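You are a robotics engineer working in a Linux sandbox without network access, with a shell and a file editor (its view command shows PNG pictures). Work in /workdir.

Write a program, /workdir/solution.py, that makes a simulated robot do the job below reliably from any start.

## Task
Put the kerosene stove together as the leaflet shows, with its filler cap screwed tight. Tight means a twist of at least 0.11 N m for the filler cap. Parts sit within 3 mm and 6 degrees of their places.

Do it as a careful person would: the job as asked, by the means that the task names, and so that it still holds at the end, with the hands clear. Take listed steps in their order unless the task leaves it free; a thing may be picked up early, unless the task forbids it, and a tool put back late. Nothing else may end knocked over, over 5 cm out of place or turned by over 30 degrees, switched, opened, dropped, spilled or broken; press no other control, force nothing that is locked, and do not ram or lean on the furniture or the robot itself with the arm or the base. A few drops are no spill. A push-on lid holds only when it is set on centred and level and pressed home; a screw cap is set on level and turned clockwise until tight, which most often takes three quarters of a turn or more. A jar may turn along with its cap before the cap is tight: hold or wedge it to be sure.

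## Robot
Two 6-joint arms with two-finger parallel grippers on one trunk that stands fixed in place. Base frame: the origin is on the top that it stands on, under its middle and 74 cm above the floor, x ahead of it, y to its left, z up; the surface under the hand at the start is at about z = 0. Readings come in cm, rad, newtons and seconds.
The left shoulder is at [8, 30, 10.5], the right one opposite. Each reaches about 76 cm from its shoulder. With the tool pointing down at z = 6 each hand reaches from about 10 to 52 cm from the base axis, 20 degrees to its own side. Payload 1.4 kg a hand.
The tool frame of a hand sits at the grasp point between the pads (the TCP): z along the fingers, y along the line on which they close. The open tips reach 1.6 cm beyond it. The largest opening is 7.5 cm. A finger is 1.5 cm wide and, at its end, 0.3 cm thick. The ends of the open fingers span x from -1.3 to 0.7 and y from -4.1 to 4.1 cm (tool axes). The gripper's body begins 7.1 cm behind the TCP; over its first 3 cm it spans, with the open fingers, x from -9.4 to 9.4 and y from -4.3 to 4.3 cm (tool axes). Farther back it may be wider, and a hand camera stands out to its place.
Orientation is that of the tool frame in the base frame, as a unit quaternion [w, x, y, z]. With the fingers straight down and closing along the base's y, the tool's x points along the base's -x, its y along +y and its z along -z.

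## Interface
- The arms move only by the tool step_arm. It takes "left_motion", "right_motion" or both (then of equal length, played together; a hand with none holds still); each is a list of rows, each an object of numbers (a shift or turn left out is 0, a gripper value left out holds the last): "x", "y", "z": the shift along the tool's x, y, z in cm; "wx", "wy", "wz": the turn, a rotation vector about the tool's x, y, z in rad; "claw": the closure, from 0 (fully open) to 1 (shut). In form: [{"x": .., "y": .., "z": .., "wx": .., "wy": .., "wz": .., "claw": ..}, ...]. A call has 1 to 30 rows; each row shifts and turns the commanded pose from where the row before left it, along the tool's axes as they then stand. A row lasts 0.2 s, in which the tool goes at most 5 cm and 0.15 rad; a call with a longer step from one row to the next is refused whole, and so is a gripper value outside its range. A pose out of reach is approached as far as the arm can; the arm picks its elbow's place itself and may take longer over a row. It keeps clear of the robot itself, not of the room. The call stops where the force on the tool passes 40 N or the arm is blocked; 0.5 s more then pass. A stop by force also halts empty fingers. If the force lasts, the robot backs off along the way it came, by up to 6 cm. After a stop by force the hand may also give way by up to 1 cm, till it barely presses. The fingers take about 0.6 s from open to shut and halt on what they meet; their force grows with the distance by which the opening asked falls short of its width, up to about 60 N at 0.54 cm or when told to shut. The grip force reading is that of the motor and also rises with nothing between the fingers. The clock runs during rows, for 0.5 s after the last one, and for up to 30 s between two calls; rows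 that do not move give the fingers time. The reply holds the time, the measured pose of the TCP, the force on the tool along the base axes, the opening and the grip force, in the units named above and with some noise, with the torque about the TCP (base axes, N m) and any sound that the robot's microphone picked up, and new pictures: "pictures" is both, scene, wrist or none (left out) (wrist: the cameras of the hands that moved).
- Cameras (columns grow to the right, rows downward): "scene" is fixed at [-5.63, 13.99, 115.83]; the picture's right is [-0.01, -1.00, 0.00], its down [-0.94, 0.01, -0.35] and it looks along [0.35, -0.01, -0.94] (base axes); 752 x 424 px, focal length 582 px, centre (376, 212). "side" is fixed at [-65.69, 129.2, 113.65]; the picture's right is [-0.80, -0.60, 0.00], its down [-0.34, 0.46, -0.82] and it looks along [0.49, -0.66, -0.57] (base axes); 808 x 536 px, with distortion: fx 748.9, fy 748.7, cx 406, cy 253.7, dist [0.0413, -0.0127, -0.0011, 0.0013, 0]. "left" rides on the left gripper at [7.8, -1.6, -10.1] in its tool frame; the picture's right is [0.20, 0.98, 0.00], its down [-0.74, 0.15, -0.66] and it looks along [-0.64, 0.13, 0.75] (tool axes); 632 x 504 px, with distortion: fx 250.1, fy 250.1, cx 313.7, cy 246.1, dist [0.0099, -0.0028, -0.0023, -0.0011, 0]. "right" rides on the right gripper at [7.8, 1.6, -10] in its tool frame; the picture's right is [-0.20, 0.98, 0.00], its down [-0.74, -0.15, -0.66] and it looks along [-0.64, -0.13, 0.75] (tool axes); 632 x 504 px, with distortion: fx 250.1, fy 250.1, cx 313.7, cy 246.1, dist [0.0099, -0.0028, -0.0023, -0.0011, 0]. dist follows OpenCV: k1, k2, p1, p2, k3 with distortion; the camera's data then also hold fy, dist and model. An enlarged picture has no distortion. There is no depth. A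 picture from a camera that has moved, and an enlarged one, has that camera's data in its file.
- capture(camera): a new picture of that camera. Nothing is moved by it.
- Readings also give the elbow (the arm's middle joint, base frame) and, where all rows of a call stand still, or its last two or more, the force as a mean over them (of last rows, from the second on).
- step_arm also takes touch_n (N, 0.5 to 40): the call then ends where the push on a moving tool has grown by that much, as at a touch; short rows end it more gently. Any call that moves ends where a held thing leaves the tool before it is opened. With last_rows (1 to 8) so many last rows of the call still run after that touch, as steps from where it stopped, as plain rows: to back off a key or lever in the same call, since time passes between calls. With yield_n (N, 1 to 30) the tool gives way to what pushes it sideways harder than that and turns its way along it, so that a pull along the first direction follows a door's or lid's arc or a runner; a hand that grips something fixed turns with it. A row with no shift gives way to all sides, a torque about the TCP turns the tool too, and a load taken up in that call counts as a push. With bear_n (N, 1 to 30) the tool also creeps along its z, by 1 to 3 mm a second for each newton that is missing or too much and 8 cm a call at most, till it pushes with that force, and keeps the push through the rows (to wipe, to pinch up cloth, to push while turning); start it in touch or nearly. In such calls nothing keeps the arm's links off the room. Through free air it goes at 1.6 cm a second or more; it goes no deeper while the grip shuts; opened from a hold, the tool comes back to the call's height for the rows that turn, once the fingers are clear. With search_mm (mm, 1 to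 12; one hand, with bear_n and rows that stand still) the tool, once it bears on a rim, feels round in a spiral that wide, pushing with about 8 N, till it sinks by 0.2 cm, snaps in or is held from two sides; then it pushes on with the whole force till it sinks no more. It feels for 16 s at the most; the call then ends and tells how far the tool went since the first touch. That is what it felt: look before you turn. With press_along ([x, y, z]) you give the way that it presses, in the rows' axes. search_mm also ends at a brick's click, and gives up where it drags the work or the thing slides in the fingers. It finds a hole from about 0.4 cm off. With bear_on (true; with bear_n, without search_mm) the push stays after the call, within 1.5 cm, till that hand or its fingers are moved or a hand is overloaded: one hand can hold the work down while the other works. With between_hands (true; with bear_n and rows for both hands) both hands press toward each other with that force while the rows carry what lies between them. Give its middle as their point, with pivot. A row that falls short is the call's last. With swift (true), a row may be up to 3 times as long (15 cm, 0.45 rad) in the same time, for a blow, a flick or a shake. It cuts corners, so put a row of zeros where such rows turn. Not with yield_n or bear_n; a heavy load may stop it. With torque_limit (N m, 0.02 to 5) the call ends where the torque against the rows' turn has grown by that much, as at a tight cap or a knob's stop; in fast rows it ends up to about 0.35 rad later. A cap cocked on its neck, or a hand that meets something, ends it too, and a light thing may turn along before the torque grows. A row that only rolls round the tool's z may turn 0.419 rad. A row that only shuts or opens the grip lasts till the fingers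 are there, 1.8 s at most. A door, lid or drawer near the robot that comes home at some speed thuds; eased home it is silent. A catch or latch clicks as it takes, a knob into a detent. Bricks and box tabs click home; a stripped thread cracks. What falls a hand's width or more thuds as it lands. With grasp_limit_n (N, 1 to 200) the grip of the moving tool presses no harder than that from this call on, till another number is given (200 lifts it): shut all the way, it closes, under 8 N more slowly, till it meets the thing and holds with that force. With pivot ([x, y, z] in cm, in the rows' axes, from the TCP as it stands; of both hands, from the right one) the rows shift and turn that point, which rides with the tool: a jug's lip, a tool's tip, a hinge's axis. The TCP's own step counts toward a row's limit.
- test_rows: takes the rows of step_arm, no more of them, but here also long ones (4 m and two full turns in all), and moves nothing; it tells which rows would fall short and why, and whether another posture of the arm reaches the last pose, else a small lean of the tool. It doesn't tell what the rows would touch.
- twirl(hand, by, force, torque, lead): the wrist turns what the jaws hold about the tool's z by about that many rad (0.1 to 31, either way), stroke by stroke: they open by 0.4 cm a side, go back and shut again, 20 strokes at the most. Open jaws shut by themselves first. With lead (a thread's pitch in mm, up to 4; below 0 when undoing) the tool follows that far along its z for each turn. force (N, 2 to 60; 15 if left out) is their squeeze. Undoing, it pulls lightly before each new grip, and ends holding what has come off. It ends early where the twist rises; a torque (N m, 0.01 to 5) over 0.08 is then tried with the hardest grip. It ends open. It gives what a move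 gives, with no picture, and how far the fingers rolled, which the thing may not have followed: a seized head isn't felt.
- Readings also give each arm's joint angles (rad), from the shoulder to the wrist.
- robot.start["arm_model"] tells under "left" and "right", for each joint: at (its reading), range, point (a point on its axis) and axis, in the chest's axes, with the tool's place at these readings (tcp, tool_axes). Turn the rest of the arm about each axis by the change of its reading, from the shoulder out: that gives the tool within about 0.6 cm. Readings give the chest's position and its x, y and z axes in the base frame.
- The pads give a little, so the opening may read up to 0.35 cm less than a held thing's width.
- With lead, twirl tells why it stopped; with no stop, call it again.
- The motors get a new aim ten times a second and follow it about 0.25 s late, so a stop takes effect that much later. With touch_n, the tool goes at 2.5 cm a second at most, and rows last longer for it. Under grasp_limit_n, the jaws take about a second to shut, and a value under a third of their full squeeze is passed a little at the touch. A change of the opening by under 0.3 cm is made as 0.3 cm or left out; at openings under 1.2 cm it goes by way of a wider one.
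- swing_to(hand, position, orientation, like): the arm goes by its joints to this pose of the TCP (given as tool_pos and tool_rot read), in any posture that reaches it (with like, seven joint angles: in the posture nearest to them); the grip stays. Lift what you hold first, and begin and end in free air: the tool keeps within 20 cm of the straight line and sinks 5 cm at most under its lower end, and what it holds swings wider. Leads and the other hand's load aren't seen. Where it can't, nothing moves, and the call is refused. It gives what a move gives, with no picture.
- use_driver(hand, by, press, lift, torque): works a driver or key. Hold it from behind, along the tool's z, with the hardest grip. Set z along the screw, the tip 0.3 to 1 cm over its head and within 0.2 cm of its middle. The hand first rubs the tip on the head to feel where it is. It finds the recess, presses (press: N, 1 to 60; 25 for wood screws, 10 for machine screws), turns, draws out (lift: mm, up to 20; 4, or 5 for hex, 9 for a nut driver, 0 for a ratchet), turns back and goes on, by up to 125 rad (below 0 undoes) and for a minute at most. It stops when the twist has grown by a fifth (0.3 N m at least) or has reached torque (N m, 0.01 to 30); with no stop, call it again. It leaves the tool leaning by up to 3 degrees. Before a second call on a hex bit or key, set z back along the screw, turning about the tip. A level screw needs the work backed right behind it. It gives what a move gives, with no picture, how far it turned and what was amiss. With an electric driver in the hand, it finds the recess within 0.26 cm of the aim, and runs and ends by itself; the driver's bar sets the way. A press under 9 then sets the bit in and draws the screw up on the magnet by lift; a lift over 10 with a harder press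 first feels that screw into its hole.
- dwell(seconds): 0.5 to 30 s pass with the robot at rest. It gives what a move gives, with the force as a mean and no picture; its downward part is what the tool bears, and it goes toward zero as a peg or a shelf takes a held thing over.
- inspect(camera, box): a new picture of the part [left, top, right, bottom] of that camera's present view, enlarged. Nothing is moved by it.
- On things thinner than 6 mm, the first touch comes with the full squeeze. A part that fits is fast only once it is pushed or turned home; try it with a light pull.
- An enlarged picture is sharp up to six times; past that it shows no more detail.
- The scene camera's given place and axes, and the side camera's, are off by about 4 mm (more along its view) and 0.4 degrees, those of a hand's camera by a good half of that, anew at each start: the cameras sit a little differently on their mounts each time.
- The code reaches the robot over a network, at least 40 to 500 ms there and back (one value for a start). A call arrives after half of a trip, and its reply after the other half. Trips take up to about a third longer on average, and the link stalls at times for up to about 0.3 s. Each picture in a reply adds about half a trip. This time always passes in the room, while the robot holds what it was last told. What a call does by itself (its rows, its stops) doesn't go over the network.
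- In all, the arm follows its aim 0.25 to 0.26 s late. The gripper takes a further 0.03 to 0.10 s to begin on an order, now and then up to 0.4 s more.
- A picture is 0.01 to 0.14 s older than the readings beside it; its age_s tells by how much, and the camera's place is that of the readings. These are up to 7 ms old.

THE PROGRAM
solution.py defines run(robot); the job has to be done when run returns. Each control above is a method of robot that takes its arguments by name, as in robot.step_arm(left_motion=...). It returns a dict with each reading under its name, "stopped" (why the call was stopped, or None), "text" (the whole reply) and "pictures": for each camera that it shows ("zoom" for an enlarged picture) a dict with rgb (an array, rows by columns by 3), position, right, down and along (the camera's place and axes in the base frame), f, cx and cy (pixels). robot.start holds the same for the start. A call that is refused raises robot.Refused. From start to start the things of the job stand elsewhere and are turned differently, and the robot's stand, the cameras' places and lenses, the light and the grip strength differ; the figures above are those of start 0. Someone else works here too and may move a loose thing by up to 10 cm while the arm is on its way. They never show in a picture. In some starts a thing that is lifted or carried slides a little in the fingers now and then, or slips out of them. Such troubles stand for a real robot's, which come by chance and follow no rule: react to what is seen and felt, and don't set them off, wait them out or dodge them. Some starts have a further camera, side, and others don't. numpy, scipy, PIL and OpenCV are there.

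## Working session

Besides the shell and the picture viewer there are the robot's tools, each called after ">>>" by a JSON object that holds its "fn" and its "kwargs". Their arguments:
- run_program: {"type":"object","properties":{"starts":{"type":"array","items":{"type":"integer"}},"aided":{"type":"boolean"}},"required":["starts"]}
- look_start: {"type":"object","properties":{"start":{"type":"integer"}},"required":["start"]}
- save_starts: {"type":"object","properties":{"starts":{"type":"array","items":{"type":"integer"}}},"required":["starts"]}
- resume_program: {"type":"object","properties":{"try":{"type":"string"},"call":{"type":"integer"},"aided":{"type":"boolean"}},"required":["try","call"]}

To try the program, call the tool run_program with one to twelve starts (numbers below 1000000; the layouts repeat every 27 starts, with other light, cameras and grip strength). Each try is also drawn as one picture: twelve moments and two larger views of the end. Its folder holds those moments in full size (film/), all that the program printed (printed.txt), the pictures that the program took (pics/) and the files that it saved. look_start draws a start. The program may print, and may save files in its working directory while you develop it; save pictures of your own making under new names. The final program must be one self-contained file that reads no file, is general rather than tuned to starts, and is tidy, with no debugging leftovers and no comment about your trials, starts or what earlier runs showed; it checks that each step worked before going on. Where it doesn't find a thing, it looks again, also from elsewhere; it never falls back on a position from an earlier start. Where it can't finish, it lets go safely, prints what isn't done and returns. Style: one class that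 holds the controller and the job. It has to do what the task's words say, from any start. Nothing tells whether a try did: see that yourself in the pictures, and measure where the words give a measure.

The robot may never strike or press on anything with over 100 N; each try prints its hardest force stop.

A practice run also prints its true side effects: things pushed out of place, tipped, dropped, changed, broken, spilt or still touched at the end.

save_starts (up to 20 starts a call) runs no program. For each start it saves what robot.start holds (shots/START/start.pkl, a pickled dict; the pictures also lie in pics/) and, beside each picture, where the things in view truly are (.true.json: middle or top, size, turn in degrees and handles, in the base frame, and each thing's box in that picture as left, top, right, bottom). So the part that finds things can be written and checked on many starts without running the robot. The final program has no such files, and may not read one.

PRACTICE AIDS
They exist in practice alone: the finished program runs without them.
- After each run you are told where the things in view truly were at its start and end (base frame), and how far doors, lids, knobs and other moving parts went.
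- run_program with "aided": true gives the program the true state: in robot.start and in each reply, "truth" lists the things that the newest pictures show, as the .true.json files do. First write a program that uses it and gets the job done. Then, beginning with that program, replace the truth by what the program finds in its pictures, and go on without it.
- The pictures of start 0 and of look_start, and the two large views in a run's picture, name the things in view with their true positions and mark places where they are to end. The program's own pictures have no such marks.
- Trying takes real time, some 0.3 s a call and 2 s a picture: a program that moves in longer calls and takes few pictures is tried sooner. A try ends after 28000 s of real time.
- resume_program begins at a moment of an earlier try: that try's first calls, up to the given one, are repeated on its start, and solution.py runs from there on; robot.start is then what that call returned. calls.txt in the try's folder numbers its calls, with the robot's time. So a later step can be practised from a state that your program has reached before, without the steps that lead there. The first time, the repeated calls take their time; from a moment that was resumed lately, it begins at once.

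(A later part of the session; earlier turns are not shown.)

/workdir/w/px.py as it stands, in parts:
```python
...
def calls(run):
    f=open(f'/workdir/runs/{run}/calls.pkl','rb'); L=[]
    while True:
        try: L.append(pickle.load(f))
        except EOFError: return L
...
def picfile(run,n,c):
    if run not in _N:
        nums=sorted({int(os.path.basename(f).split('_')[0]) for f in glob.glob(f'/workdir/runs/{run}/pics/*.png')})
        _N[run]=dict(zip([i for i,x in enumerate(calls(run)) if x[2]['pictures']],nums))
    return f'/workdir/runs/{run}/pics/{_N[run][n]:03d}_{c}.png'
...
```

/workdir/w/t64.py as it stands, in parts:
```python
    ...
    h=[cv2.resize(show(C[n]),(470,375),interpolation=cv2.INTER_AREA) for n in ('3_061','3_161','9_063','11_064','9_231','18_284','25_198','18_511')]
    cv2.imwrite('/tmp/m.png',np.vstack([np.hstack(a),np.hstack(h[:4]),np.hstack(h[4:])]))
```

```bash
cd /workdir/w; cat src/d_plan.py src/c_motion.py
```

```text
    # ------------------------------------------------------------ planning

    def clearance(self, balls, ignored=(), table=-0.2):
        """For each row of balls, how far it keeps from the table and from the things on it; 3 at most."""
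        flat = balls.reshape(-1, 4)
        gaps = np.minimum(flat[:, 2] - flat[:, 3] - table, 3)
        for thing in self.solid_things():
            if thing not in ignored:
                pose = self.pose(thing)
                hull = apply(pose, thing.shape.hull)
                near = np.flatnonzero(flat[:, 2] - flat[:, 3] < hull[:, 2].max() + 3)
                for axis in (0, 1):
                    beyond = abs(flat[near, axis] - (hull[:, axis].max() + hull[:, axis].min()) / 2) - flat[near, 3]
                    near = near[beyond < np.ptp(hull[:, axis]) / 2 + 3]
                if len(near):
                    distance = distance_to(thing.shape, apply(inverse(pose), flat[near, :3]))
                    gaps[near] = np.minimum(gaps[near], distance - flat[near, 3])
        return gaps.reshape(balls.shape[:-1]).min(-1)

    def gaps(self, arm, postures, in_hand, ignored):
        """For each true posture, how far an arm and what is in its hand keep from everything."""
        return np.minimum(self.clearance(arm_balls(self.pose(arm.foot), postures, in_hand), ignored),
                          body_gap(arm.stand, postures - self.offsets(arm), in_hand) - 0.85)

    def free_height(self, thing, pose):
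        """How far a thing has to be lifted from a pose to be clear of all around it and free to go sideways."""
        ignored, balls = self.family(thing) + [arm.body for arm in self.arms], shape_balls(thing.shape, 2.0)
        aside = np.array([shift(z=-0.35)] + [shift(*polar(far, k * np.pi / 2)) for far in (1.7, 3.4) for k in range(4)])
        for height in np.arange(1.5, 16, 1.0):
            gaps = self.clearance(moved_balls(aside @ shift(z=height) @ pose, balls), ignored)
            if min(gaps[0], gaps[1:].reshape(2, 4).min(0).max()) > 0.9:
                break
        return height

    def strain(self, arm, tools, heights, opening, ignored=()):
        """How awkward each tool pose is, also when raised by these heights; infinite where it cannot be had."""
        joints = np.array([self.posture(arm, shift(z=height) @ tools) for height in heights])
        room = joint_room(joints - self.offsets(arm)).min(0)
        fit = np.flatnonzero(room > 0.025)
        costs = np.full(len(tools), np.inf)
        if len(fit):
            joints = joints[:, fit]
            reach = wrist_reach(joints).min(0)
            gap = self.gaps(arm, joints, hand_balls(opening), [*ignored] + [other.body for other in self.arms]).min(0)
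            cost = (0.04 / room[fit] + 0.6 * joints[0, :, 4] ** 2 + 0.3 / (joints[0, :, 2] - 0.3)
                    + 4 / np.maximum(reach - 4, 1) + 0.02 * reach + 2.5 * np.exp(-np.maximum(gap, 0) / 0.3)
                    + 8 * ((room[fit] < 0.06) | (gap < 0.08) | (reach < 7)))
            cost += sum(3 * np.exp(-length(joints[0] - shunned) ** 2 / 0.3) for shunned in arm.shunned)
            costs[fit] = np.where((gap > -0.15) & (reach > 6), cost, np.inf)
        return costs

    def blindness(self, arm, tools, point, ignored):
        """For each tool pose, whether a point is hidden from the hand's camera or beyond its picture."""
        cameras = tools @ self.pose(arm.camera, arm.hand)
        eyes, ahead = cameras[:, :3, 3], apply(inverse(cameras), point[None])[:, 0]
        hidden = ahead[:, 1] < -0.9 * ahead[:, 2]
        for thing in self.solid_things():
            if thing not in ignored and thing.kind != "arm" and length(self.pose(thing)[:2, 3] - point[:2]) < 25:
                local = inverse(self.pose(thing))
                hidden |= hidden_by(thing.shape, apply(local, np.tile(point, (len(tools), 1))), apply(local, eyes))
        return hidden

    def viewpoint(self, arm, point, steep, eyes=(), ignored=()):
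        """A posture from which a free hand's camera sees a point well, so steeply, and otherwise than from these places."""
        stand, other = self.pose(arm.foot), self.other(arm)
        pan = np.arctan2(*(point - stand[:3, 3])[1::-1])
        postures = self.random.uniform((pan - 1.2, -1.2, 0.7, -0.6, -1.2, -1.8), (pan + 1.2, 1.0, 2.6, 1.4, 1.2, 1.8), (60000, 6))
        cameras = tool_pose(stand, postures) @ self.pose(arm.camera, arm.hand)
        x, y, z = apply(inverse(cameras), point[None])[:, 0].T
        fit = (abs(x) < 0.7 * z) & (abs(y + 0.5 * z) < 0.14 * z) & (wrist_reach(postures) > 9) & (joint_room(postures) > 0.15)
        postures, rays = postures[fit], cameras[fit, :3, 3] - point
        far = length(rays)
        rays /= far[:, None]
        costs = 0.06 * abs(far - 25) + 6 * (rays[:, 2] - steep) ** 2 + 0.3 * length(postures - self.true_joints(arm))
        costs += sum(4 * np.exp(6 * (rays @ (eye - point) / length(eye - point) - 1)) for eye in eyes)
        balls = arm_balls(self.pose(other.foot), self.true_joints(other), hand_balls(other.opening)) - (*point, 0)
        along = np.clip(rays @ balls[:, :3].T, 0, far[:, None])[..., None] * rays[:, None]
        costs += 6 * ((length(along - balls[:, :3]) - balls[:, 3]).min(1) < 0.6)
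        costs += 6 * self.blindness(arm, tool_pose(stand, postures), point, ignored)
        for batch in np.array_split(costs.argsort(), len(costs) // 200 + 1):
            clear = batch[self.gaps(arm, postures[batch], hand_balls(arm.opening), [arm.body]) > 2.2] if len(batch) else ()
            if len(clear):
                return postures[clear[0]]
        raise Trouble(f"the {arm.side} hand finds no place to look from")

    def handling(self, arm, thing, pose, lift, grip, tools, opening):
        """The strain of each tool pose with which a grip takes a thing from a pose or leaves it there."""
        costs = self.strain(arm, tools, (0, lift / 2, max(lift, self.rise(thing, pose, grip))), opening, [thing])
        if lean(pose) > 0.2 and np.isfinite(costs).any():
            costs[~fingers_pass(thing.shape, pose, tools, opening)] = np.inf
        return costs

    def setting(self, arm, thing, seat, grip, known):
        """The cost of setting a thing into a seat at each of a grip's yaws; what is worked out is kept in known."""
        pose = self.pose(seat.parent) @ seat.pose
        if seat not in known:
            known[seat] = self.free_height(thing, pose)
        if (arm, seat, grip) not in known:
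            tools, mouth = pose @ turn(2, grip.yaws) @ grip.pose, apply(pose, (0, 0, seat.depth + 0.3))
            cost = self.handling(arm, thing, pose, known[seat], grip, tools, grip.release)
            if seat.parent and thing.shape.radius < 2.5 and np.isfinite(cost).any():
                cost += 2 * self.blindness(arm, shift(z=seat.depth) @ tools, mouth, [thing])
            if seat.parent and grip.rough and thing.kind not in RODS:
                cost += 15
            if seat.parent and thing is self.cap:
                stroke = np.cumprod([np.roll(cost, k) < 8 for k in range(1, 9)], 0).sum(0) * (grip in GRIPS["cap"])
                cost += np.where(stroke > 1, 8 / np.maximum(stroke, 1) + 2 * grip.tilt, np.inf)
            known[arm, seat, grip] = cost
        return known[arm, seat, grip]

    def rise(self, thing, pose, grip):
        """How far the hand has to be raised from a grip for the fingers to be well above a thing at a pose."""
        return (thing.shape.height - grip.pose[2, 3] if lean(pose) < 1 else thing.shape.radius + 1.5) + 3.5

    def starts(self, things, pose=None, wanted=lambda arm, grip: True):
        """The wanted ways to get hold of one of the things, where it is or at the given pose, with their costs by skew and yaw."""
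        for arm in self.arms:
            if arm.held and pose is None:
                yaws = np.arange(0, 6.28, SYMMETRY.get(arm.held.kind, np.radians(15)))
                grip = Record(**{**vars(arm.grip), "pose": self.pose(arm.hand, arm.held), "yaws": yaws})
                return [Record(arm=arm, thing=arm.held, grip=grip, costs=np.where(yaws > 0, np.inf, 0)[None])]
        starts = []
        for thing in things:
            at = self.pose(thing) if pose is None else pose
            fallen = lean(at) > 0.2 or (pose is None and thing.last.any())
            lift = self.free_height(thing, at)
            for arm, grip in product(self.arms, GRIPS[thing.kind] + RESCUE_GRIPS.get(thing.kind, []) * bool(fallen)):
                if wanted(arm, grip):
                    tools = (at @ turn(2, grip.yaws) @ grip.pose @ grip.skews[:, None]).reshape(-1, 4, 4)
                    costs = self.handling(arm, thing, at, lift, grip, tools, grip.opening).reshape(grip.costs.shape)
                    starts.append(Record(arm=arm, thing=thing, grip=grip, costs=costs + grip.costs))
        return [start for start in starts if start.costs.min() < np.inf]

    def pairing(self, start, seat, known):
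        """The easiest job that leads from a start to a seat."""
        arm, thing, grip = start.arm, start.thing, start.grip
        turns = grip.yaws - grip.yaws[:, None]
        costs = start.costs[..., None] + self.setting(arm, thing, seat, grip, known) + 0.7 * self.is_parked(arm)
        if thing.kind in SYMMETRY:
            costs[:, np.cos(2 * np.pi * turns / SYMMETRY[thing.kind]) < 0.999] = np.inf
        skew, i, j = np.unravel_index(costs.argmin(), costs.shape)
        return Record(cost=costs.min() + seat.onward, arm=arm, thing=thing, seat=seat, grip=grip, skew=grip.skews[skew],
                      hold=turn(2, grip.yaws[i]) @ grip.pose, target=seat.pose @ turn(2, turns[i, j]))

    def easiest(self, starts, seats, known):
        return min([Record(cost=np.inf)] + [self.pairing(start, seat, known) for start, seat in product(starts, seats)],
                   key=lambda job: job.cost)

    def onward(self, thing, spot, seats, known):
        """The cost of taking a thing on from a spot to the easiest of these seats."""
        def wanted(arm, grip):
            return any(self.setting(arm, thing, seat, grip, known).min() < np.inf for seat in seats)

        return self.easiest(self.starts([thing], self.pose(spot.parent) @ spot.pose, wanted), seats, known).cost

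    def spots(self, things):
        """Seats where one of the things can be put down for a new grip, the most promising first: the rack, then the free table."""
        thing = things[0]
        yield from self.free_holes(thing)
        room = self.free_room(things if len(things) == 1 else ())[::10, ::10] - thing.shape.radius - 0.5 * thing.shape.height * thing.last.any()
        places = MAP_PLACES[::10, ::10][room > 2]
        reaches = np.array([abs(length(places - arm.stand[:2, 3]) - 30) for arm in self.arms])
        awkward = 0.5 * reaches.max(0) + 0.5 * reaches.min(0) - np.minimum(room[room > 2], 7)
        for _ in range(min(len(places), 30)):
            place = places[awkward.argmin()]
            awkward += 8 * np.exp(-length(places - place) ** 2 / 40)
            for yaw in np.arange(0, SYMMETRY.get(thing.kind, 0.1) - 0.01, np.pi / 3):
                yield make_seat(None, planar(*place, yaw))
            for yaw in np.arange(8) * np.pi / 4 if thing.kind in LYING and thing.last.any() else ():
                yield make_seat(None, planar(*place, yaw) @ LYING[thing.kind])

    def plan(self, things, seats):
        """The next job that brings one of the things to one of the seats, or else to a spot on the way there.

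        Things and seats are paired so that all goes easily, and the seats at the far side are filled first.
        """
        def rank(job):
            foot, middle = job.arm.stand[:2, 3], self.pose(job.seat.parent)
            depth = length((middle @ job.seat.pose)[:2, 3] - foot) - length(middle[:2, 3] - foot)
            return job.cost - 0.15 * depth + 0.06 * length(self.pose(job.thing)[:2, 3] - foot)

        held = [arm.held for arm in self.arms if arm.held]
        things = held or sorted(things, key=lambda thing: not thing.last.any())
        starts, known = self.starts(things), {}
        jobs = [[self.easiest([start for start in starts if start.thing is thing], [seat], known) for seat in seats]
                for thing in things]
        pairs = zip(*linear_sum_assignment([[min(job.cost, 20) for job in row] for row in jobs]))
        direct = [jobs[i][j] for i, j in pairs if jobs[i][j].cost < np.inf]
        best = min(direct, key=rank) if direct and not (held and held[0].failures > 1) else Record(cost=np.inf)
        if best.cost < 10:
            return best
        goals = list(seats)
        for count, spot in enumerate(self.spots(things) if starts else ()):
            job, upright = self.easiest(starts, [spot], known), lean(spot.pose) < 1
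            is_goal = upright and len(goals) < len(seats) + 6 and things[0].last.any()
            if job.cost < best.cost or is_goal:
                spot.onward = min(self.onward(things[0], spot, seats if upright else goals, known), 60 if held else np.inf)
                spot.onward += 2 if spot.parent else 10 if upright and things[0].kind in RODS else 4
                job.cost += spot.onward
                best = min(best, job, key=lambda one: one.cost)
                goals += [spot] * bool(is_goal and spot.onward < 40)
            if count > 8 and best.cost < 20 + count / 4:
                break
        if best.cost < np.inf:
            return best
        raise Trouble(f"no way to take the {things[0].kind} to its place")

    def is_parked(self, arm):
        return abs(arm.joints - PARKED[arm.side]).max() < 0.1

    def route(self, arm, goal, opening):
        """Postures, as true joint angles, by which the arm gets to a goal posture without touching anything."""
        if np.isnan(goal).any():
            raise Trouble(f"a place is out of the {arm.side} arm's reach")
        stand, ends = self.pose(arm.foot), np.array([self.true_joints(arm), goal])
        in_hand, ignored, random = hand_balls(opening), [arm.body], np.random.default_rng(len(arm.shunned))
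        if arm.held:
            in_hand = np.vstack([in_hand, moved_balls(self.pose(arm.held, arm.hand), shape_balls(arm.held.shape))])
            ignored.append(arm.held)
        end_gaps = self.gaps(arm, ends, in_hand, ignored)

        def is_clear(postures, margin):
            away = length(tool_pose(stand, postures)[:, None, :3, 3] - tool_pose(stand, ends)[:, :3, 3])
            needed = np.minimum((end_gaps - 0.3 + margin * away / 18).min(1), margin)
            return (self.gaps(arm, postures, in_hand, ignored) > needed) & (wrist_reach(postures) > 5)

        def escape(posture):
            """Short steps up and out of a tight place."""
            for stride in np.geomspace(0.035, 0.15, 12):
                tried = np.clip(posture + random.normal(0, stride, (40, 6)), JOINT_LOW + 0.1, JOINT_HIGH - 0.1)
                merit = (np.minimum(self.gaps(arm, tried, in_hand, ignored), 2) + 0.3 * tool_pose(stand, tried)[:, 2, 3]
                         + 0.5 * np.minimum(wrist_reach(tried), 9))
                posture = tried[merit.argmax()]
                yield posture

        usual = [raised(stand, end, height) for end in ends for height in (2, 4, 7, 11, 15, 20, 26)]
        usual += [np.r_[end[0], TUCKED[1:4], other[4:]] for end in ends for other in ends]
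        between = ends[0] + random.random((60, 1)) * (ends[1] - ends[0]) + random.normal(0, 0.3, (60, 6))
        more = np.clip(between - (0, 0.3, 0.2, 0, 0, 0), JOINT_LOW + 0.12, JOINT_HIGH - 0.12)
        for margin in (1.8, 1.8, 1.3, 0.9):
            way = shortest_way(np.vstack([ends, usual, more]), lambda postures: is_clear(postures, margin))
            if way is not None:
                return way
            more = [*escape(ends[0]), *escape(ends[1])]
        raise Trouble(f"no free way for the {arm.side} arm")

    # ------------------------------------------------------------ moving

    def order(self, control, **arguments):
        """Calls a control that moves the robot and takes in the readings."""
        try:
            self.reply = getattr(self.robot, control)(**arguments)
        except self.robot.Refused as refusal:
            raise Trouble(f"a move was refused: {refusal}") from None
        for arm in self.arms:
            joints = np.round(read_joints(self.reply, arm.side) / ENCODER_STEP) * ENCODER_STEP
            steps = np.diff(np.vstack([arm.joints, arm.way + joints - arm.way[-1]]), axis=0)
            for step in steps:
                arm.play = np.clip(arm.play - step / JOINT_PLAY, -1, 1)
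            travel = abs(steps).sum(0)
            kept = np.exp(-travel - 0.3 * travel.max())
            self.state[arm.drift] *= kept
            self.spread[arm.drift] *= kept[:, None]
            self.spread[:, arm.drift] *= kept
            self.spread[arm.drift, arm.drift] += np.diag(ARM_DRIFT ** 2 * (1 - kept ** 2) + (travel > 0) * ENCODER_STEP ** 2 / 12)
            arm.joints, arm.way, arm.opening = joints, joints[None], self.reply[arm.side + "_grip_width"]
            arm.body.shape = arm_shape(arm.stand, joints)
        stopped = self.reply["stopped"] or ("out of reach" in self.reply["text"] and "out of reach")
        if stopped:
            for arm in self.arms:
                arm.command, arm.in_step = arm.joints, False
            raise Stopped(stopped)

    def swing(self, arm, joints):
        """Goes to a posture by an absolute order, after which the commanded pose is known."""
        pose = tool_pose(arm.stand, joints)
        self.order("swing_to", hand=arm.side, position=pose[:3, 3].tolist(), like=self.reply[arm.side + "_joint angles"],
                   orientation=np.roll(Rotation.from_matrix(pose[:3, :3]).as_quat(), 1).tolist())
        arm.command, arm.in_step = joints, True

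    def droop(self, arm, joints):
        """How far the soft joints give way under the weight of the held part."""
        middle = tool_pose(arm.stand, joints) @ self.pose(arm.held, arm.hand) @ shift(z=0.4 * arm.held.shape.height)
        rising = (adjoint(shift(*-middle[:3, 3])) @ joint_screws(arm.stand, joints))[5]
        return JOINT_GIVE * WEIGHTS[arm.held.kind] * rising

    def move(self, arm, stretches, pace=0.85, opening=None, free=True, bearing=True, **options):
        """Follows lists of postures, given as joint readings, and slows down at the end of each list.

        Each command leads its joint by what friction holds it back and, if the hand bears a part, by its droop.
        Moves in free air improve that lead.
        """
        way = arm.joints[None]
        for postures in stretches:
            way = np.vstack([way, paced(arm.stand, np.vstack([way[-1], postures]), pace)[1:]])
        steps, lag = np.diff(way, axis=0), arm.friction * joint_lag(way[-1])
        lead = np.clip(arm.command - arm.joints - arm.bias - arm.droop, -1.2 * lag, 1.2 * lag)
        span = abs(steps).sum(0)
        arm.bias = arm.bias * np.exp(-0.3 * span.max())
        rows = []
        for step, joints in zip(steps, way[1:]):
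            lead = lead + np.minimum(abs(step) / 0.001, 1) * (np.sign(step) * lag - lead)
            arm.droop = self.droop(arm, joints) if arm.held and bearing else np.zeros(6)
            command = joints + arm.bias + lead + arm.droop
            rows += rows_between(tool_pose(arm.stand, arm.command), tool_pose(arm.stand, command))
            arm.command = command
        if opening is not None:
            rows[0]["claw"] = 1 - opening / FULL_OPENING
        parts = np.array_split(rows, (len(rows) + 29) // 30)
        for part, stretch in zip(parts, np.array_split(np.vstack([way, way[-1]]), len(parts))):
            arm.way = stretch
            self.order("step_arm", **{arm.side + "_motion": list(part)}, **options)
        miss = way[-1] - arm.joints
        if free and abs(miss).max() > 0.06:
            arm.in_step = False
            raise Trouble(f"the {arm.side} arm fell short")
        if free:
            miss = np.clip(miss, -0.015, 0.015) * (span > 0.002)
            arm.bias = np.clip(arm.bias + 0.5 * miss, -0.035, 0.035)
            arm.friction = np.clip(arm.friction + 0.15 * miss * np.sign(lead) / lag, 0.4, 2)

    def unfold(self, arm):
        """From the starting posture up, back and aside, clear of the scene camera's view."""
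        tucked = np.r_[arm.joints[0], TUCKED[1:]]
        self.move(arm, [[arm.joints + (0, -0.3, -0.1, 0, 0, 0), tucked, np.r_[PARKED[arm.side][0], TUCKED[1:]]]], free=False)
        self.swing(arm, PARKED[arm.side])

    def posture(self, arm, tools):
        """The true joint angles for true tool poses."""
        return solve_joints(self.pose(arm.foot), tools)

    def offsets(self, arm):
        """Roughly, what the true joints differ from their readings."""
        return self.joint_errors(arm, MID_POSTURE, np.zeros(6)) @ self.state

    def readings_for(self, arm, postures):
        """The joint readings at which the arm, going by these true postures, has them."""
        if np.isnan(postures).any():
            raise Trouble(f"a place is out of the {arm.side} arm's reach")
        play, last, offsets, readings = arm.play, self.true_joints(arm), self.offsets(arm), []
        for joints in postures:
            play = np.where(abs(joints - last) > 2e-4, np.sign(last - joints), play)
            readings.append(joints - self.joint_errors(arm, joints - offsets, play) @ self.state)
            last = joints
        return np.clip(readings, JOINT_LOW + 0.02, JOINT_HIGH - 0.02)

    def travel(self, arm, goal, opening=None):
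        """Goes to a true posture by a free way, and meanwhile sets the opening."""
        if not arm.in_step:
            with suppress(Trouble):
                self.swing(arm, arm.joints + arm.bias + arm.droop)
        stops = self.route(arm, goal, max(arm.opening, opening or 0))
        self.move(arm, self.readings_for(arm, stops)[:, None], opening=opening)

    def park(self, arm):
        if not self.is_parked(arm):
            self.travel(arm, PARKED[arm.side] + self.offsets(arm))

    def glide(self, arm, goals, pace=0.4, **options):
        """Takes the hand along straight lines to these true poses."""
        start, postures = self.pose(arm.hand), []
        for goal in goals:
            step = to_step(inverse(start) @ goal)
            count = int(length(step[3:]) + 10 * length(step[:3])) + 1
            postures += [self.posture(arm, start @ to_pose(step * (k + 1) / count)) for k in range(count)]
            start = goal
        self.move(arm, [self.readings_for(arm, postures)], pace, **options)

    def lift(self, arm, height):
        self.glide(arm, [shift(z=height) @ self.pose(arm.hand)], free=False)

    def miss(self, thing, goal):
        """The turn and shift, in base axes, that would bring a thing to a goal pose."""
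        pose = self.pose(thing)
        return np.r_[to_step(goal @ inverse(pose))[:3], goal[:3, 3] - pose[:3, 3]]

    def nudge(self, arm, thing, goal, slack, pace=0.3, **options):
        """A small move of the hand or what it holds.  A joint that moves stops a little amiss, so few are used."""
        joints = self.true_joints(arm)
        slopes = adjoint(shift(*-self.pose(thing)[:3, 3])) @ joint_screws(self.pose(arm.foot), joints) / np.array(slack)[:, None]
        wanted = self.miss(thing, goal) / slack
        best = np.inf, None
        for used in list(product((0, 1), repeat=6))[1:]:
            part = slopes * used
            change = np.linalg.solve(part.T @ part + np.eye(6) * 300, part.T @ wanted)
            cost = ((wanted - part @ change) ** 2).sum() + ((part * JOINT_SCATTER) ** 2).sum() + 300 * change @ change
            best = min(best, (cost, change), key=lambda one: one[0])
        self.move(arm, [self.readings_for(arm, [joints + best[1]])], pace, **options)

    def settle(self, arm, thing, goal, slack):
        """Nudges the hand or what it holds until it is at a goal pose within the slack."""
        for _ in range(6):
            self.note("  miss", self.miss(thing, goal) * 10)
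            if abs(self.miss(thing, goal) / slack).max() < 1:
                return
            self.nudge(arm, thing, goal, slack)

    def set_fingers(self, arm, opening):
        self.order("step_arm", **{arm.side + "_motion": [{"claw": 1 - min(opening / FULL_OPENING, 1)}]})
```

```bash
cd /workdir/w; sed -n 1,330p src/b_est.py
```

```text
# How each kind is sought: the levels of its outline, the angle over which that repeats, the room it needs.
SOUGHT = {"tank": ((6.07, 8.7), 0, 10), "plate": ((2.1, 0.5), 0, 8), "drum": ((7.8,), 0, 6.5),
          "wide sleeve": ((9.8,), 0, 4.5), "narrow sleeve": ((11.4,), 0, 2.2), "spreader": ((1.3,), 0, 2.5),
          "wick rack": ((2.4, 7.04), np.pi, 3), "leg rack": ((3.4, 14.27), np.pi, 2), "cap": ((1.46,), 0, 1),
          "support": ((3.45,), np.pi, 0.8)}
# How the things that can fall over come to lie, with their middle over the origin.
LYING = {kind: shift(z=height) @ turn(0, np.pi / 2) @ shift(z=-SHAPES[kind].height / 2)
         for kind, height in {"wick tube": 0.6, "leg": 0.7, "narrow sleeve": 2.82, "support": 0.56}.items()}
# Marks along the rods, by which a fallen one is known: height, radius and hue (0 for steel or wick, 1 for brass).
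RODS = {"leg": np.array([(z, 0.7, 0) for z in (0.25, *np.linspace(0.7, 13.1, 12))] + [(13.9, 0.35, 0), (14.35, 0.25, 0)]),
        "wick tube": np.array([(z, 0.6, 1) for z in np.linspace(0.3, 4.9, 7)] + [(5.85, 0.5, 0)])}
FALLEN = np.array([0.03, 0.03, 0.06, 0.4, 0.4, 0.1])
ON_TABLE = (0.002, 0.002, 0.03, 0.4, 0.4, 0.02)
# Growing doubts about a thing that was jogged, one that sits askew and one that slid in the fingers.
JOGGED = np.array([[0] * 6, [0.005, 0.005, 0.03, 0.25, 0.25, 0.05], [0.01, 0.01, 0.1, 0.8, 0.8, 0.1]])
ASKEW = np.array([[0] * 6, [0.04, 0.04, 0.04, 0.15, 0.15, 0.2], [0.12, 0.12, 0.12, 0.4, 0.4, 0.6]])
SLID = np.array([[0] * 6, [0.01, 0.06, 0.01, 0.25, 0.03, 0.25], [0.03, 0.2, 0.03, 0.7, 0.05, 0.7]])
MODEL_NOISE = np.diag([0.002] * 3 + [0.015] * 3) ** 2
TILTS = (-0.15, 0.05, 0.2, 0.35, 0.5, 0.65, 0.85)
STEEP = (-2.2, -1.85, -1.5, -1.25, -1.0, -0.8, -0.55, 0.85, 1.05, 1.2, 1.35, 1.55, 1.85, 2.15, 2.4)
# Usual value and doubt of the joints' offsets, scale errors, play and sag.
ARM_ERRORS = np.array([(0, 0.015)] * 3 + [(0, 0.045)] * 3
                      + [(scale, 0.006) for scale in (-0.002, 0.005, -0.004, -0.001, -0.007, 0)]
                      + [(0.0022, 0.001)] + [(0.001, 0.001)] * 5 + [(0.003, 0.005), (0.01, 0.007), (0.004, 0.01)])
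MID_POSTURE = np.array([0, 0.4, 1.5, 1.0, 0, 0])
ARM_DRIFT = np.array([0.0015, 0.0015, 0.0015, 0.0025, 0.0025, 0.003])


def make_grips(kind, tips, width, opening, offsets=(0.0,), yaws=range(0, 360, 15), tilts=TILTS, cost=0.0, askew=0.0, short=0.0):
    """Ways to take a standing thing: the fingertips' height, the width held and the opening before.

    The fingers close on a line at an offset from the thing's axis.  Each grip can be had at several yaws.
    A small thing may be taken askew by some angle, as the fingers turn it while they close.
    Steeply tilted grips that stop short of the axis also reach a thing that lies on the table.
    """
    wall, yaws, balls, grips = width < 1, np.radians(yaws), hand_balls(opening), []
    for offset, tilt in product(offsets, tilts):
        pad = shift(-short * np.sign(tilt), offset, tips + 0.9 * np.cos(tilt) + 0.7 * abs(np.sin(tilt)))
        pose = pad @ turn(1, np.pi - tilt) @ shift(0.5 * wall, 0, -0.7)
        angles = np.array(list(product((0, -askew, askew) if askew else (0,), repeat=2)))
        skews = inverse(pose) @ turn(2, angles[:, 0]) @ pose @ shift(z=0.7) @ turn(0, angles[:, 1]) @ shift(z=-0.7)
        gaps = np.array([[(distance_to(SHAPES[kind], apply(turn(2, yaw) @ pose @ skew, balls[:, :3])) - balls[:, 3]).min()
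                          for yaw in yaws] for skew in skews])
        if gaps.max() > 0.1:
            costs = np.where(gaps > 0.1, cost + min(abs(tilt - 0.2), 0.7) + 7 * abs(angles).sum(1)[:, None], np.inf)
            grips.append(Record(pose=pose, yaws=yaws, skews=skews, costs=costs, tilt=tilt, wall=wall, width=width,
                                rough=tilts is STEEP, opening=opening, release=min(1.1 * width + 0.9, FULL_OPENING)))
    return grips


GRIPS = {
    "cap": make_grips("cap", 0.3, 3.1, 5.0, tilts=(0, 0.15, 0.3, 0.45, 0.6)),
    "wick tube": make_grips("wick tube", 3.9, 1.2, 2.6),
    "drum": make_grips("drum", 5.8, 0.3, 2.4, (7.66, -7.66)),
    "wide sleeve": make_grips("wide sleeve", 8.0, 0.3, 2.2, (5.78, -5.78)),
    "narrow sleeve": make_grips("narrow sleeve", 9.4, 5.64, 7.4)
    + make_grips("narrow sleeve", 9.9, 0.3, 2.0, (2.67, -2.67), cost=2),
    "spreader": make_grips("spreader", 1.6, 1.58, 3.4),
    "leg": make_grips("leg", 10.6, 1.4, 3.0) + make_grips("leg", 7.5, 1.4, 3.0)
    + make_grips("leg", 11.8, 1.4, 3.0, tilts=(0.42, 0.58, 0.75, 1.0), cost=1),
    "plate": make_grips("plate", 0.12, 5.95, 7.5, (9.52,), (60, 180, 300))
    + make_grips("plate", 0.12, 5.95, 7.5, (-9.52,), (0, 120, 240))
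    + make_grips("plate", 0.65, 0.3, 2.4, (12.35, -12.35), cost=4),
    "support": make_grips("support", 1.5, 1.12, 3.2, yaws=(0, 180), askew=0.25)
    + make_grips("support", 2.3, 1.12, 2.6, yaws=(0, 180), tilts=(-0.5, -0.35) + TILTS, cost=1.5, askew=0.28)
    + make_grips("support", 2.0, 4.3, 6.2, yaws=(90, 270), tilts=(-0.5, -0.35) + TILTS, cost=1.5, askew=0.28),
}
# Further grips for things that have fallen.
RESCUE_GRIPS = {
    "cap": make_grips("cap", 0.4, 3.1, 4.2, tilts=(-0.5, -0.35) + TILTS, cost=2, askew=0.25),
    "wick tube": sum((make_grips("wick tube", tips, 1.2, 2.6, tilts=STEEP, short=0.5) for tips in (0.4, 2.2, 3.7)), []),
    "narrow sleeve": sum((make_grips("narrow sleeve", tips, 5.64, 7.4, tilts=STEEP) for tips in (1.5, 5.0, 8.5)), []),
    "spreader": make_grips("spreader", 1.7, 1.58, 2.8, tilts=(-0.5, -0.35) + TILTS, cost=2, askew=0.2),
    "leg": sum((make_grips("leg", tips, 1.4, 2.8, tilts=STEEP, short=0.45) for tips in (1.0, 4.5, 7.5, 11.0)), []),
    "support": make_grips("support", 1.6, 4.3, 5.8, yaws=(90, 270), tilts=STEEP, short=0.55),
}
# The turns after which a thing that is not round fits its place again.
SYMMETRY = {"plate": 2 * np.pi / 3, "support": np.pi}


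def make_seat(parent, place, mouth=0.0, floor=0.0):
    """A place for a part in the axes of a parent; onward is the cost of getting on from there, if it is a stop on the way."""
    return Record(parent=parent, pose=place @ shift(z=floor), depth=mouth - floor, onward=0.0)


class Trouble(Exception):
    """A step that did not work."""


class Stopped(Trouble):
    """A move that the robot ended early."""


class Missing(Trouble):
    """A thing that does not show where it is expected."""

    def __init__(self, thing):
        super().__init__(f"the {thing.kind} is not where it was")
        self.thing = thing


class StoveBuilder:
    """Finds the parts, plans the grips and carries out the leaflet's steps."""

    def __init__(self, robot):
        self.robot = robot
        self.reply = robot.start
        self.state, self.spread = np.zeros(0), np.zeros((0, 0))
        self.things = []
        self.table = None
        self.random = np.random.default_rng(0)
        self.scene = self.new_thing("camera", None, camera_pose(robot.start["pictures"]["scene"]),
                                    (0.007, 0.007, 0.007, 0.4, 0.4, 0.9))
        self.trunk = self.new_thing("trunk", None, np.eye(4), np.zeros(6))
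        self.arms = [self.new_arm(side) for side in SHOULDER]
        self.leaflet, self.tank, self.plate, self.drum, self.wide, self.narrow, self.spreader, self.cap = (
            self.new_thing(kind) for kind in
            ("leaflet", "tank", "plate", "drum", "wide sleeve", "narrow sleeve", "spreader", "cap"))
        self.wick_rack, self.leg_rack = self.new_thing("wick rack"), self.new_thing("leg rack")
        self.wicks = [self.new_thing("wick tube", self.wick_rack, shift(*at, RACK_FLOOR), (0.02, 0.02, 0, 0.04, 0.04, 0.02))
                      for at in WICK_RACK_HOLES]
        self.legs = [self.new_thing("leg", self.leg_rack, shift(*at, RACK_FLOOR), (0.015, 0.015, 0, 0.04, 0.04, 0.02))
                     for at in LEG_RACK_HOLES]
        self.supports = [self.new_thing("support") for _ in SLOTS]
        self.wall = self.new_thing("wall", self.leaflet, np.eye(4))
        self.loose = [thing for thing in self.things if thing.kind in SOUGHT or thing.kind in LYING]
        self.steps = self.leaflet_steps()

    # ------------------------------------------------------------ what is where

    def new_block(self, doubts):
        """Adds unknowns with these standard deviations to the filter."""
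        block_ = slice(len(self.state), len(self.state) + len(doubts))
        self.state = np.pad(self.state, (0, len(doubts)))
        self.spread = np.pad(self.spread, (0, len(doubts)))
        self.spread[block_, block_] = np.diag(np.square(doubts))
        return block_

    def new_thing(self, kind, parent=None, base=None, doubts=np.zeros(6)):
        thing = Record(kind=kind, shape=SHAPES.get(kind), parent=parent, base=base, block=self.new_block(doubts),
                       arm=None, seat=None, last=np.zeros(3), lead=None, views=[], failures=0)
        self.things.append(thing)
        return thing

    def new_arm(self, side):
        """An arm's unknowns: its joints' errors, the place of its foot and that of its camera."""
        joints = read_joints(self.reply, side)
        arm = Record(side=side, stand=shift(*SHOULDER[side]), joints=joints, way=joints[None], play=np.zeros(6),
                     command=joints, in_step=False, bias=np.zeros(6), droop=np.zeros(6), friction=np.ones(6),
                     opening=self.reply[side + "_grip_width"], held=None, grip=None, shunned=[],
                     errors=self.new_block(ARM_ERRORS[:, 1]), drift=self.new_block(ARM_DRIFT))
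        self.state[arm.errors] = ARM_ERRORS[:, 0]
        arm.foot = self.new_thing("foot", None, arm.stand, (0.006, 0.008, 0.001, 2, 2, 2))
        arm.hand = self.new_thing("hand", arm.foot, np.eye(4))
        arm.hand.arm = arm
        arm.body = self.new_thing("arm", None, np.eye(4))
        arm.body.shape = arm_shape(arm.stand, joints)
        mount = inverse(read_tool(self.reply, side)) @ camera_pose(self.reply["pictures"][side])
        arm.camera = self.new_thing("camera", arm.hand, mount, (0.003, 0.003, 0.003, 0.15, 0.15, 0.3))
        self.measure(arm.hand, tool_pose(arm.stand, joints), (1, 1, 1, 0.25, 0.25, 0.25))
        return arm

    def other(self, arm):
        return self.arms[arm is self.arms[0]]

    def measure(self, thing, pose, doubts):
        """Takes in that a thing is at a pose, within doubts in the thing's axes."""
        now, slopes = self.frame(thing)
        slopes = adjoint(inverse(now)) @ slopes
        gain = np.linalg.solve(slopes @ self.spread @ slopes.T + np.diag(np.square(doubts)), slopes @ self.spread).T
        self.state += gain @ to_step(inverse(now) @ pose)
        self.spread -= gain @ slopes @ self.spread

    def put(self, thing, parent, base, doubts=np.zeros(6)):
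        """Starts a thing's estimate anew, at a pose in the axes of its parent."""
        thing.parent, thing.base = parent, base
        self.state[thing.block] = self.spread[thing.block] = self.spread[:, thing.block] = 0
        self.spread[thing.block, thing.block] = self.doubt(thing, doubts)

    def doubt(self, thing, doubts):
        """Covariance of a thing's pose from doubts in its parent's axes; a held thing turns about the grasp point."""
        carry = inverse(thing.base)
        if thing.parent is None or not thing.parent.arm:
            carry[:3, 3] = 0
        return adjoint(carry) @ np.diag(np.square(doubts)) @ adjoint(carry).T

    def loosen(self, thing, doubts):
        self.spread[thing.block, thing.block] += self.doubt(thing, doubts)

    def joint_errors(self, arm, joints, play):
        """Matrix that gives, from the filter's state, what the true joints differ from their readings."""
        errors = np.zeros((6, len(self.state)))
        errors[:, arm.drift] = np.eye(6)
        errors[:, arm.errors] = np.c_[np.eye(6), np.diag(joints - MID_POSTURE), np.diag(play),
                                      np.eye(6)[:, 1:4] * gravity_load(joints)]
        return errors

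    def true_joints(self, arm):
        return arm.joints + self.joint_errors(arm, arm.joints, arm.play) @ self.state

    def frame(self, thing):
        """A thing's pose, and the small step in base axes that each unknown gives it."""
        if thing is None:
            return np.eye(4), np.zeros((6, len(self.state)))
        pose, slopes = self.frame(thing.parent)
        if thing.arm:
            arm, joints = thing.arm, self.true_joints(thing.arm)
            return tool_pose(pose, joints), slopes + joint_screws(pose, joints) @ self.joint_errors(arm, arm.joints, arm.play)
        pose = pose @ thing.base @ to_pose(self.state[thing.block])
        slopes[:, thing.block] += adjoint(pose)
        return pose, slopes

    def pose(self, thing, within=None):
        """A thing's pose in base axes or in those of another thing."""
        if within is not None:
            return inverse(self.pose(within)) @ self.pose(thing)
        if thing is None:
            return np.eye(4)
        if thing.arm:
            return tool_pose(self.pose(thing.parent), self.true_joints(thing.arm))
        return self.pose(thing.parent) @ thing.base @ to_pose(self.state[thing.block])

    def known(self, thing):
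        return thing is None or (thing.base is not None and self.known(thing.parent))

    def solid_things(self):
        return [thing for thing in self.things if thing.shape and self.known(thing)]

    def family(self, thing):
        """The thing and all that stands in it."""
        return [thing] + [member for child in self.things if child.parent is thing for member in self.family(child)]

    def root(self, thing):
        """The thing that carries this one and itself stands on the table or is held."""
        return self.root(thing.parent) if thing.parent in self.loose else thing

    def lose(self, thing):
        """Forgets a thing's pose, but not the place near which it was."""
        if self.known(thing):
            thing.last = self.pose(thing)[:3, 3]
        thing.parent = thing.base = thing.seat = thing.lead = None
        thing.views = []

    def relative(self, view, thing):
        """A thing's pose in a view's camera axes, and how the unknowns move it in its own axes."""
        (camera, camera_slopes), (pose, slopes) = self.frame(view.camera), self.frame(thing)
        return inverse(camera) @ pose, adjoint(inverse(pose)) @ (slopes - camera_slopes)

    def hidden(self, view, points, ignored=None):
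        """Which of these points in base axes the known things hide in a view."""
        eye, shown = self.pose(view.camera)[:3, 3], np.ones(len(points), bool)
        for thing in self.solid_things():
            if shown.any() and thing is not ignored and not (thing.kind == "arm" and view.camera is not self.scene):
                local = inverse(self.pose(thing))
                shown[shown] = ~hidden_by(thing.shape, apply(local, points[shown]), apply(local, eye))
        return ~shown

    def edges_in_view(self, view, thing, whole=False):
        """Edge points of a thing or of its whole family that nothing hides, in the thing's axes.

        Also gives their share of the points that the thing does not hide itself.
        """
        camera, own = self.pose(view.camera), inverse(self.pose(thing))
        eye, points, tangents = camera[:3, 3], [], []
        for member in self.family(thing) if whole else [thing]:
            pose = self.pose(member)
            on_edge, along = outline(member.shape, apply(inverse(pose), eye))
            points.append(apply(pose, on_edge))
            tangents.append(along @ pose[:3, :3].T)
        points, tangents = np.vstack(points), np.vstack(tangents)
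        ahead = apply(inverse(camera), points)
        facing = ~hidden_by(thing.shape, apply(own, points), apply(own, eye))
        keep = facing & in_picture(view, project(view, ahead)) & (ahead[:, 2] > 2)
        keep[keep] = ~self.hidden(view, points[keep], thing)
        return apply(own, points[keep]), tangents[keep] @ own[:3, :3].T, keep.sum() / max(facing.sum(), 1)

    def match(self, view, thing, whole=False, extra=np.zeros(6)):
        """Fits a thing to a view without changing the estimate; extra is further doubt about its pose."""
        points, tangents, shown = self.edges_in_view(view, thing, whole)
        if len(points) < 12:
            return Record(share=0.0, surprise=0.0, shown=0.0)
        pose, slopes = self.relative(view, thing)
        spread = slopes @ self.spread @ slopes.T + MODEL_NOISE + self.doubt(thing, extra)
        fit = match_outline(view, pose, spread, points, tangents)
        fit.pose, fit.extra, fit.shown = pose @ to_pose(fit.step), extra, shown
        return fit

    def accept(self, view, thing, fit):
        """Takes a fit into the filter."""
        self.loosen(thing, fit.extra)
        before = self.state.copy()
        for _ in range(3):
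            pose, slopes = self.relative(view, thing)
            spread = slopes @ self.spread @ slopes.T + MODEL_NOISE
            step = to_step(inverse(pose) @ fit.pose) + slopes @ (self.state - before)
            self.state = before + self.spread @ slopes.T @ np.linalg.solve(spread, step)
        gain = self.spread @ slopes.T
        self.spread = self.spread - gain @ np.linalg.solve(np.eye(6) + fit.information @ spread, fit.information) @ gain.T
        self.spread = (self.spread + self.spread.T) / 2

    def see(self, view, thing, least=0.4, shown=0.0, whole=False, extras=JOGGED[:1]):
        """Whether the thing shows where it is expected, within one of the extra doubts; if so, the estimate is improved."""
        best = Record(merit=-1.0)
        for rank, extra in enumerate(extras):
            fit = self.match(view, thing, whole, extra)
            fit.merit = fit.share - 0.14 * rank - 0.006 * max(fit.surprise - 20, 0) if fit.shown > shown else 0.0
            fit.rank = rank
            best = max(best, fit, key=lambda one: one.merit)
            if best.merit > 0.66:
                break
        if best.shown > shown: self.note("  see", thing.kind, best.merit > least, f"share {best.share:.2f} shown {best.shown:.2f} sur {best.surprise:.0f} rank {best.rank}", best.step * 10)
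        if best.merit > least:
            self.accept(view, thing, best)
        return best.merit > least

    def note(self, *words):
        print(f"[{self.robot.n if hasattr(type(self.robot), '_put') else ''}]", *[np.round(w, 2) if isinstance(w, (np.ndarray, float)) else w for w in words], flush=True)

    def hand_view(self, arm, point=None, zoom=1.0):
        """A picture from a hand's camera, which may be enlarged around a point in base axes."""
        if zoom < 1.2:
            picture = self.robot.capture(camera=arm.side)["pictures"][arm.side]
        else:
            whole = make_view(self.robot.start["pictures"][arm.side], arm.camera)
            size = np.array(whole.rgb.shape[1::-1])
            middle, part = project(whole, apply(inverse(self.pose(arm.camera)), point)), size / min(zoom, 6)
            low = np.clip(middle - part / 2, 0, size - part).astype(int)
            box = [*low.tolist(), *(low + part).astype(int).tolist()]
            picture = self.robot.inspect(camera=arm.side, box=box)["pictures"]["zoom"]
```

```bash
cd /workdir/w; . ./seg.sh; cat seg.sh; seg 020_start13 335 400 | cut -c1-190 | grep -v "see tank\|see drum\|see wide\|see narrow\|see spreader" | head -90; ls /workdir/runs/020_start13/pics | sed -n 1,5p; cat px.py
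```

```text
seg () 
{ 
    awk -v a=$2 -v b=$3 '{n=substr($1,2)+0} n>=a&&n<=b' ../runs/$1/log.txt | sed 's/  */ /g' | cut -c1-150
}
[343] check tank 0.74 0.46 11.84
[343] check plate 0.89 1.0 1.8
[343] check cap 0.82 1.0 0.02
[343] check wick rack 0.55 0.92 1.12
[343] check leg rack 0.76 0.96 0.27
[343] check support 0.78 1.0 0.84
[343] check support 0.75 1.0 0.05
[343] check support 0.8 1.0 0.47
[343] rod leg [30.46 12.75 0.7 ] [0.87 0.49 0. ] [0.97]
[343] find leg False
[346] see plate True share 0.92 shown 0.62 sur 6 rank 0 [-0.03 -0.06 0.01 2.96 -0.39 0.8 ]
[346] SEEK leg [30.46 12.75 0.7 ] [16.96 17.09 19.47]
[346] rod leg [30.4 12.71 0.7 ] [0.87 0.5 0. ] [0.96 0.59]
[348] SEEK leg [30.4 12.71 0.7 ] [-9.08 17.83 12.45]
[348] rod leg [30.34 12.68 0.7 ] [0.87 0.49 0. ] [0.96 0.59 0.76]
[348] ===== leg left 3.6 tilt 1.55 w 1.4 t 604.3 
[350] check plate 0.66 0.41 0.12
[350] check tank 0.73 0.11 0.89
[350] check leg rack 0.77 0.29 1.91
[350] check cap 0.0 0.0 0.0
[352] see support True share 0.87 shown 1.00 sur 0 rank 0 [ 0.01 -0.01 0.01 0.1 0.32 0.48]
[352] see rod [ 0. -0. 0.01 0.09 -0.08 0. ] [0.94 0.56 0.76 0.86]
[353] miss [-0. -0.06 0.02 2.04 0.75 1.08]
[354] miss [-0.03 0.13 0.02 -0.08 -0.16 -1.04]
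[355] width 1.27 57.7 astray [-0.04 0.13 -0.02 0.14 -0.09 1.04]
[356] lifted 4.5 5.75 1.27
[358] see leg True share 0.82 shown 0.61 sur 1 rank 0 [-0.21 -0.05 0.04 0.59 -1.84 0.37]
[360] see leg True share 0.79 shown 0.52 sur 0 rank 0 [ 0.03 0.02 0.02 -0.04 0.22 -0.06]
[361] WATCH [-11.46 -16.93 16.6 ]
[362] see leg True share 1.00 shown 0.51 sur 3 rank 0 [ 0.15 -0.01 -0. 0.14 2.73 1.4 ]
[363] see leg True share 0.89 shown 0.40 sur 0 rank 0 [-0.01 -0. -0. 0.03 -0.05 0.07]
[364] miss [-0.14 -0.19 -0.04 3.79 -2.98 -1.46]
[365] miss [-0.03 -0.06 -0.11 0.04 0.28 -0.74]
[366] dip [-0.13 -0.06 -0.1 -0.53 0.86 -5.25] F [-0.2, 0.4, 1.9]
[368] see leg True share 0.72 shown 0.51 sur 11 rank 0 [-0.01 0. -0. -0.23 -0.13 -1.13]
[368] miss [-0.17 -0.11 -0.13 -2.13 -1.5 1.42]
[369] miss [-0.08 -0.07 0.08 0.8 -0.39 0.54]
[370] miss [-0.03 -0.05 0.08 0.71 -0.19 -0. ]
[371] miss [-0.02 0.05 0.1 -0.11 -0.34 -1.28]
[372] dip [-0.11 -0.05 0.1 -0.42 1.32 -4.32] F [-1.1, 1.3, 3.6]
[374] see leg True share 0.78 shown 0.51 sur 2 rank 0 [-0. 0. 0. -0.09 -0.25 -0.2 ]
[375] WATCH [ -6.78 -18.62 14.83]
[376] see leg True share 0.71 shown 0.74 sur 1 rank 0 [ 0.09 -0.02 0.01 0.43 0.97 0.96]
[377] see leg True share 0.73 shown 0.41 sur 0 rank 0 [ 0.01 0. -0. -0.01 0.05 0. ]
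[378] miss [-0.27 -0.12 0.13 -1.16 -1.04 -0.5 ]
[379] miss [-0.08 -0.05 0.29 1.12 0.89 -1.34]
[380] miss [-0.08 -0.05 0.17 -0.57 -0.46 -1.39]
[381] dip [-0.11 -0.15 0.17 -0.22 1.05 -4.26] F [-0.6, -0.3, 0.6]
[383] see leg True share 0.78 shown 0.51 sur 9 rank 0 [-0.01 0.02 0. -0.33 -0.06 -0.99]
[383] miss [-0.1 -0.21 0.21 0.3 -0.29 2.66]
[384] miss [-0.07 -0.07 0.26 -0.49 0.12 -1.55]
[385] dip [-0.12 -0.18 0.33 0.44 3.16 -6.02] F [-1.7, 1.0, 0.7]
[387] see leg True share 0.78 shown 0.51 sur 2 rank 0 [-0. 0. 0. -0.08 -0.26 -0.18]
[388] WATCH [ 9.71 -16.19 16.81]
[389] see leg True share 0.70 shown 0.40 sur 1 rank 0 [-0.12 -0.01 0.01 0.21 -1.23 -0.77]
[390] see leg True share 0.95 shown 0.41 sur 2 rank 1 [ 0.4 0.01 0.04 0.42 4.91 -0.79]
[391] miss [-0.42 -0.4 0.31 0.96 0.73 2.82]
[392] miss [-0.16 -0.13 0.3 -0.08 -1.57 0.97]
[393] miss [-0.07 -0.08 0.37 0.82 -0.72 -0.43]
[394] miss [-0.06 -0.02 0.35 -0.51 -0.26 -0.08]
[395] dip [-0.17 -0.18 0.35 1.09 -1.04 -3.23] F [-1.4, 1.3, 1.5]
[396] down [ 0.17 0.06 0.37 -0.35 0.4 -11.73] F [-1.4, 1.8, 3.6]
[398] see leg True share 0.79 shown 0.53 sur 4 rank 0 [-0.02 0.01 -0.02 -0.38 -1.61 1.44]
[398] miss [ 0.13 0.04 0.42 -1.09 -0.92 -0.97]
[399] miss [0.06 0.01 0.57 1.06 0.62 2.72]
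[400] miss [0.06 0.01 0.52 0.27 0.28 2.22]
000_left.json
000_left.png
000_right.json
000_right.png
000_scene.json
"""Logging proxy and replay robot."""
import pickle,time,os,glob,numpy as np,cv2,json
def strip(r):
    r=dict(r); r.pop('text',None) if not r.get('stopped') and 'keep' not in r else None
    r['pictures']={c:{k:v for k,v in p.items() if k!='rgb'} for c,p in (r.get('pictures') or {}).items()}
    return r
class Proxy:
    def __init__(s,robot):
        s._r=robot; s.start=robot.start; s.Refused=robot.Refused; s.n=0; s.f=open('calls.pkl','wb'); s._put('start',{},robot.start)
    def _put(s,name,k,r):
        q=strip(r)
        q['text']=r.get('text')
        odd=[l for l in (r.get('text') or '').split('\n') if not l.startswith(('t:','left_','right_','chest','left joints allow','right joints allow','stops so far')) and l.strip()]
        if odd and name not in('start','capture','inspect'): print(f'[{s.n}] TEXT',name,' | '.join(odd)[:400])
        pickle.dump((name,k,q),s.f); s.f.flush()
    def __getattr__(s,name):
        def f(**k):
            r=getattr(s._r,name)(**k); s.n+=1; s._put(name,k,r); return r
        return f
def calls(run):
    f=open(f'/workdir/runs/{run}/calls.pkl','rb'); L=[]
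    while True:
        try: L.append(pickle.load(f))
        except EOFError: return L
_N={}
def picfile(run,n,c):
    if run not in _N:
        nums=sorted({int(os.path.basename(f).split('_')[0]) for f in glob.glob(f'/workdir/runs/{run}/pics/*.png')})
        _N[run]=dict(zip([i for i,x in enumerate(calls(run)) if x[2]['pictures']],nums))
    return f'/workdir/runs/{run}/pics/{_N[run][n]:03d}_{c}.png'
def fill(run,n,r):
    r=dict(r); r['pictures']={c:dict(p,rgb=cv2.imread(picfile(run,n,c))[...,::-1].copy()) for c,p in r['pictures'].items()}
    return r
class End(BaseException): pass
class Replay:
    class Refused(Exception): pass
    def __init__(s,run,stop=None):
        s.run=run; s.L=calls(run); s.n=0; s.start=fill(run,0,s.L[0][2]); s.stop=stop
    def __getattr__(s,name):
        def f(**k):
            s.n+=1
            if s.n>=len(s.L) or s.n==s.stop or s.L[s.n][0]!=name: raise End(s.n,name)
            return fill(s.run,s.n,s.L[s.n][2])
        return f
```

```bash
cd /workdir/w; cat > pv.py <<'E'
import sys,cv2,numpy as np
from px import *
run=sys.argv[1]; L=calls(run); ims=[]
for n in map(int,sys.argv[2:]):
    for c in L[n][2]['pictures']:
        im=cv2.imread(picfile(run,n,c)); im=cv2.resize(im,(632,504)); cv2.putText(im,f'{n} {c}',(5,20),0,.7,(0,0,255),2); ims.append(im)
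while len(ims)%3: ims.append(ims[0]*0)
cv2.imwrite('/tmp/m.png',np.vstack([np.hstack(ims[i:i+3]) for i in range(0,len(ims),3)]))
E
python3 pv.py 020_start13 360 362 363 377 389 390
```

```text
(no output)
```

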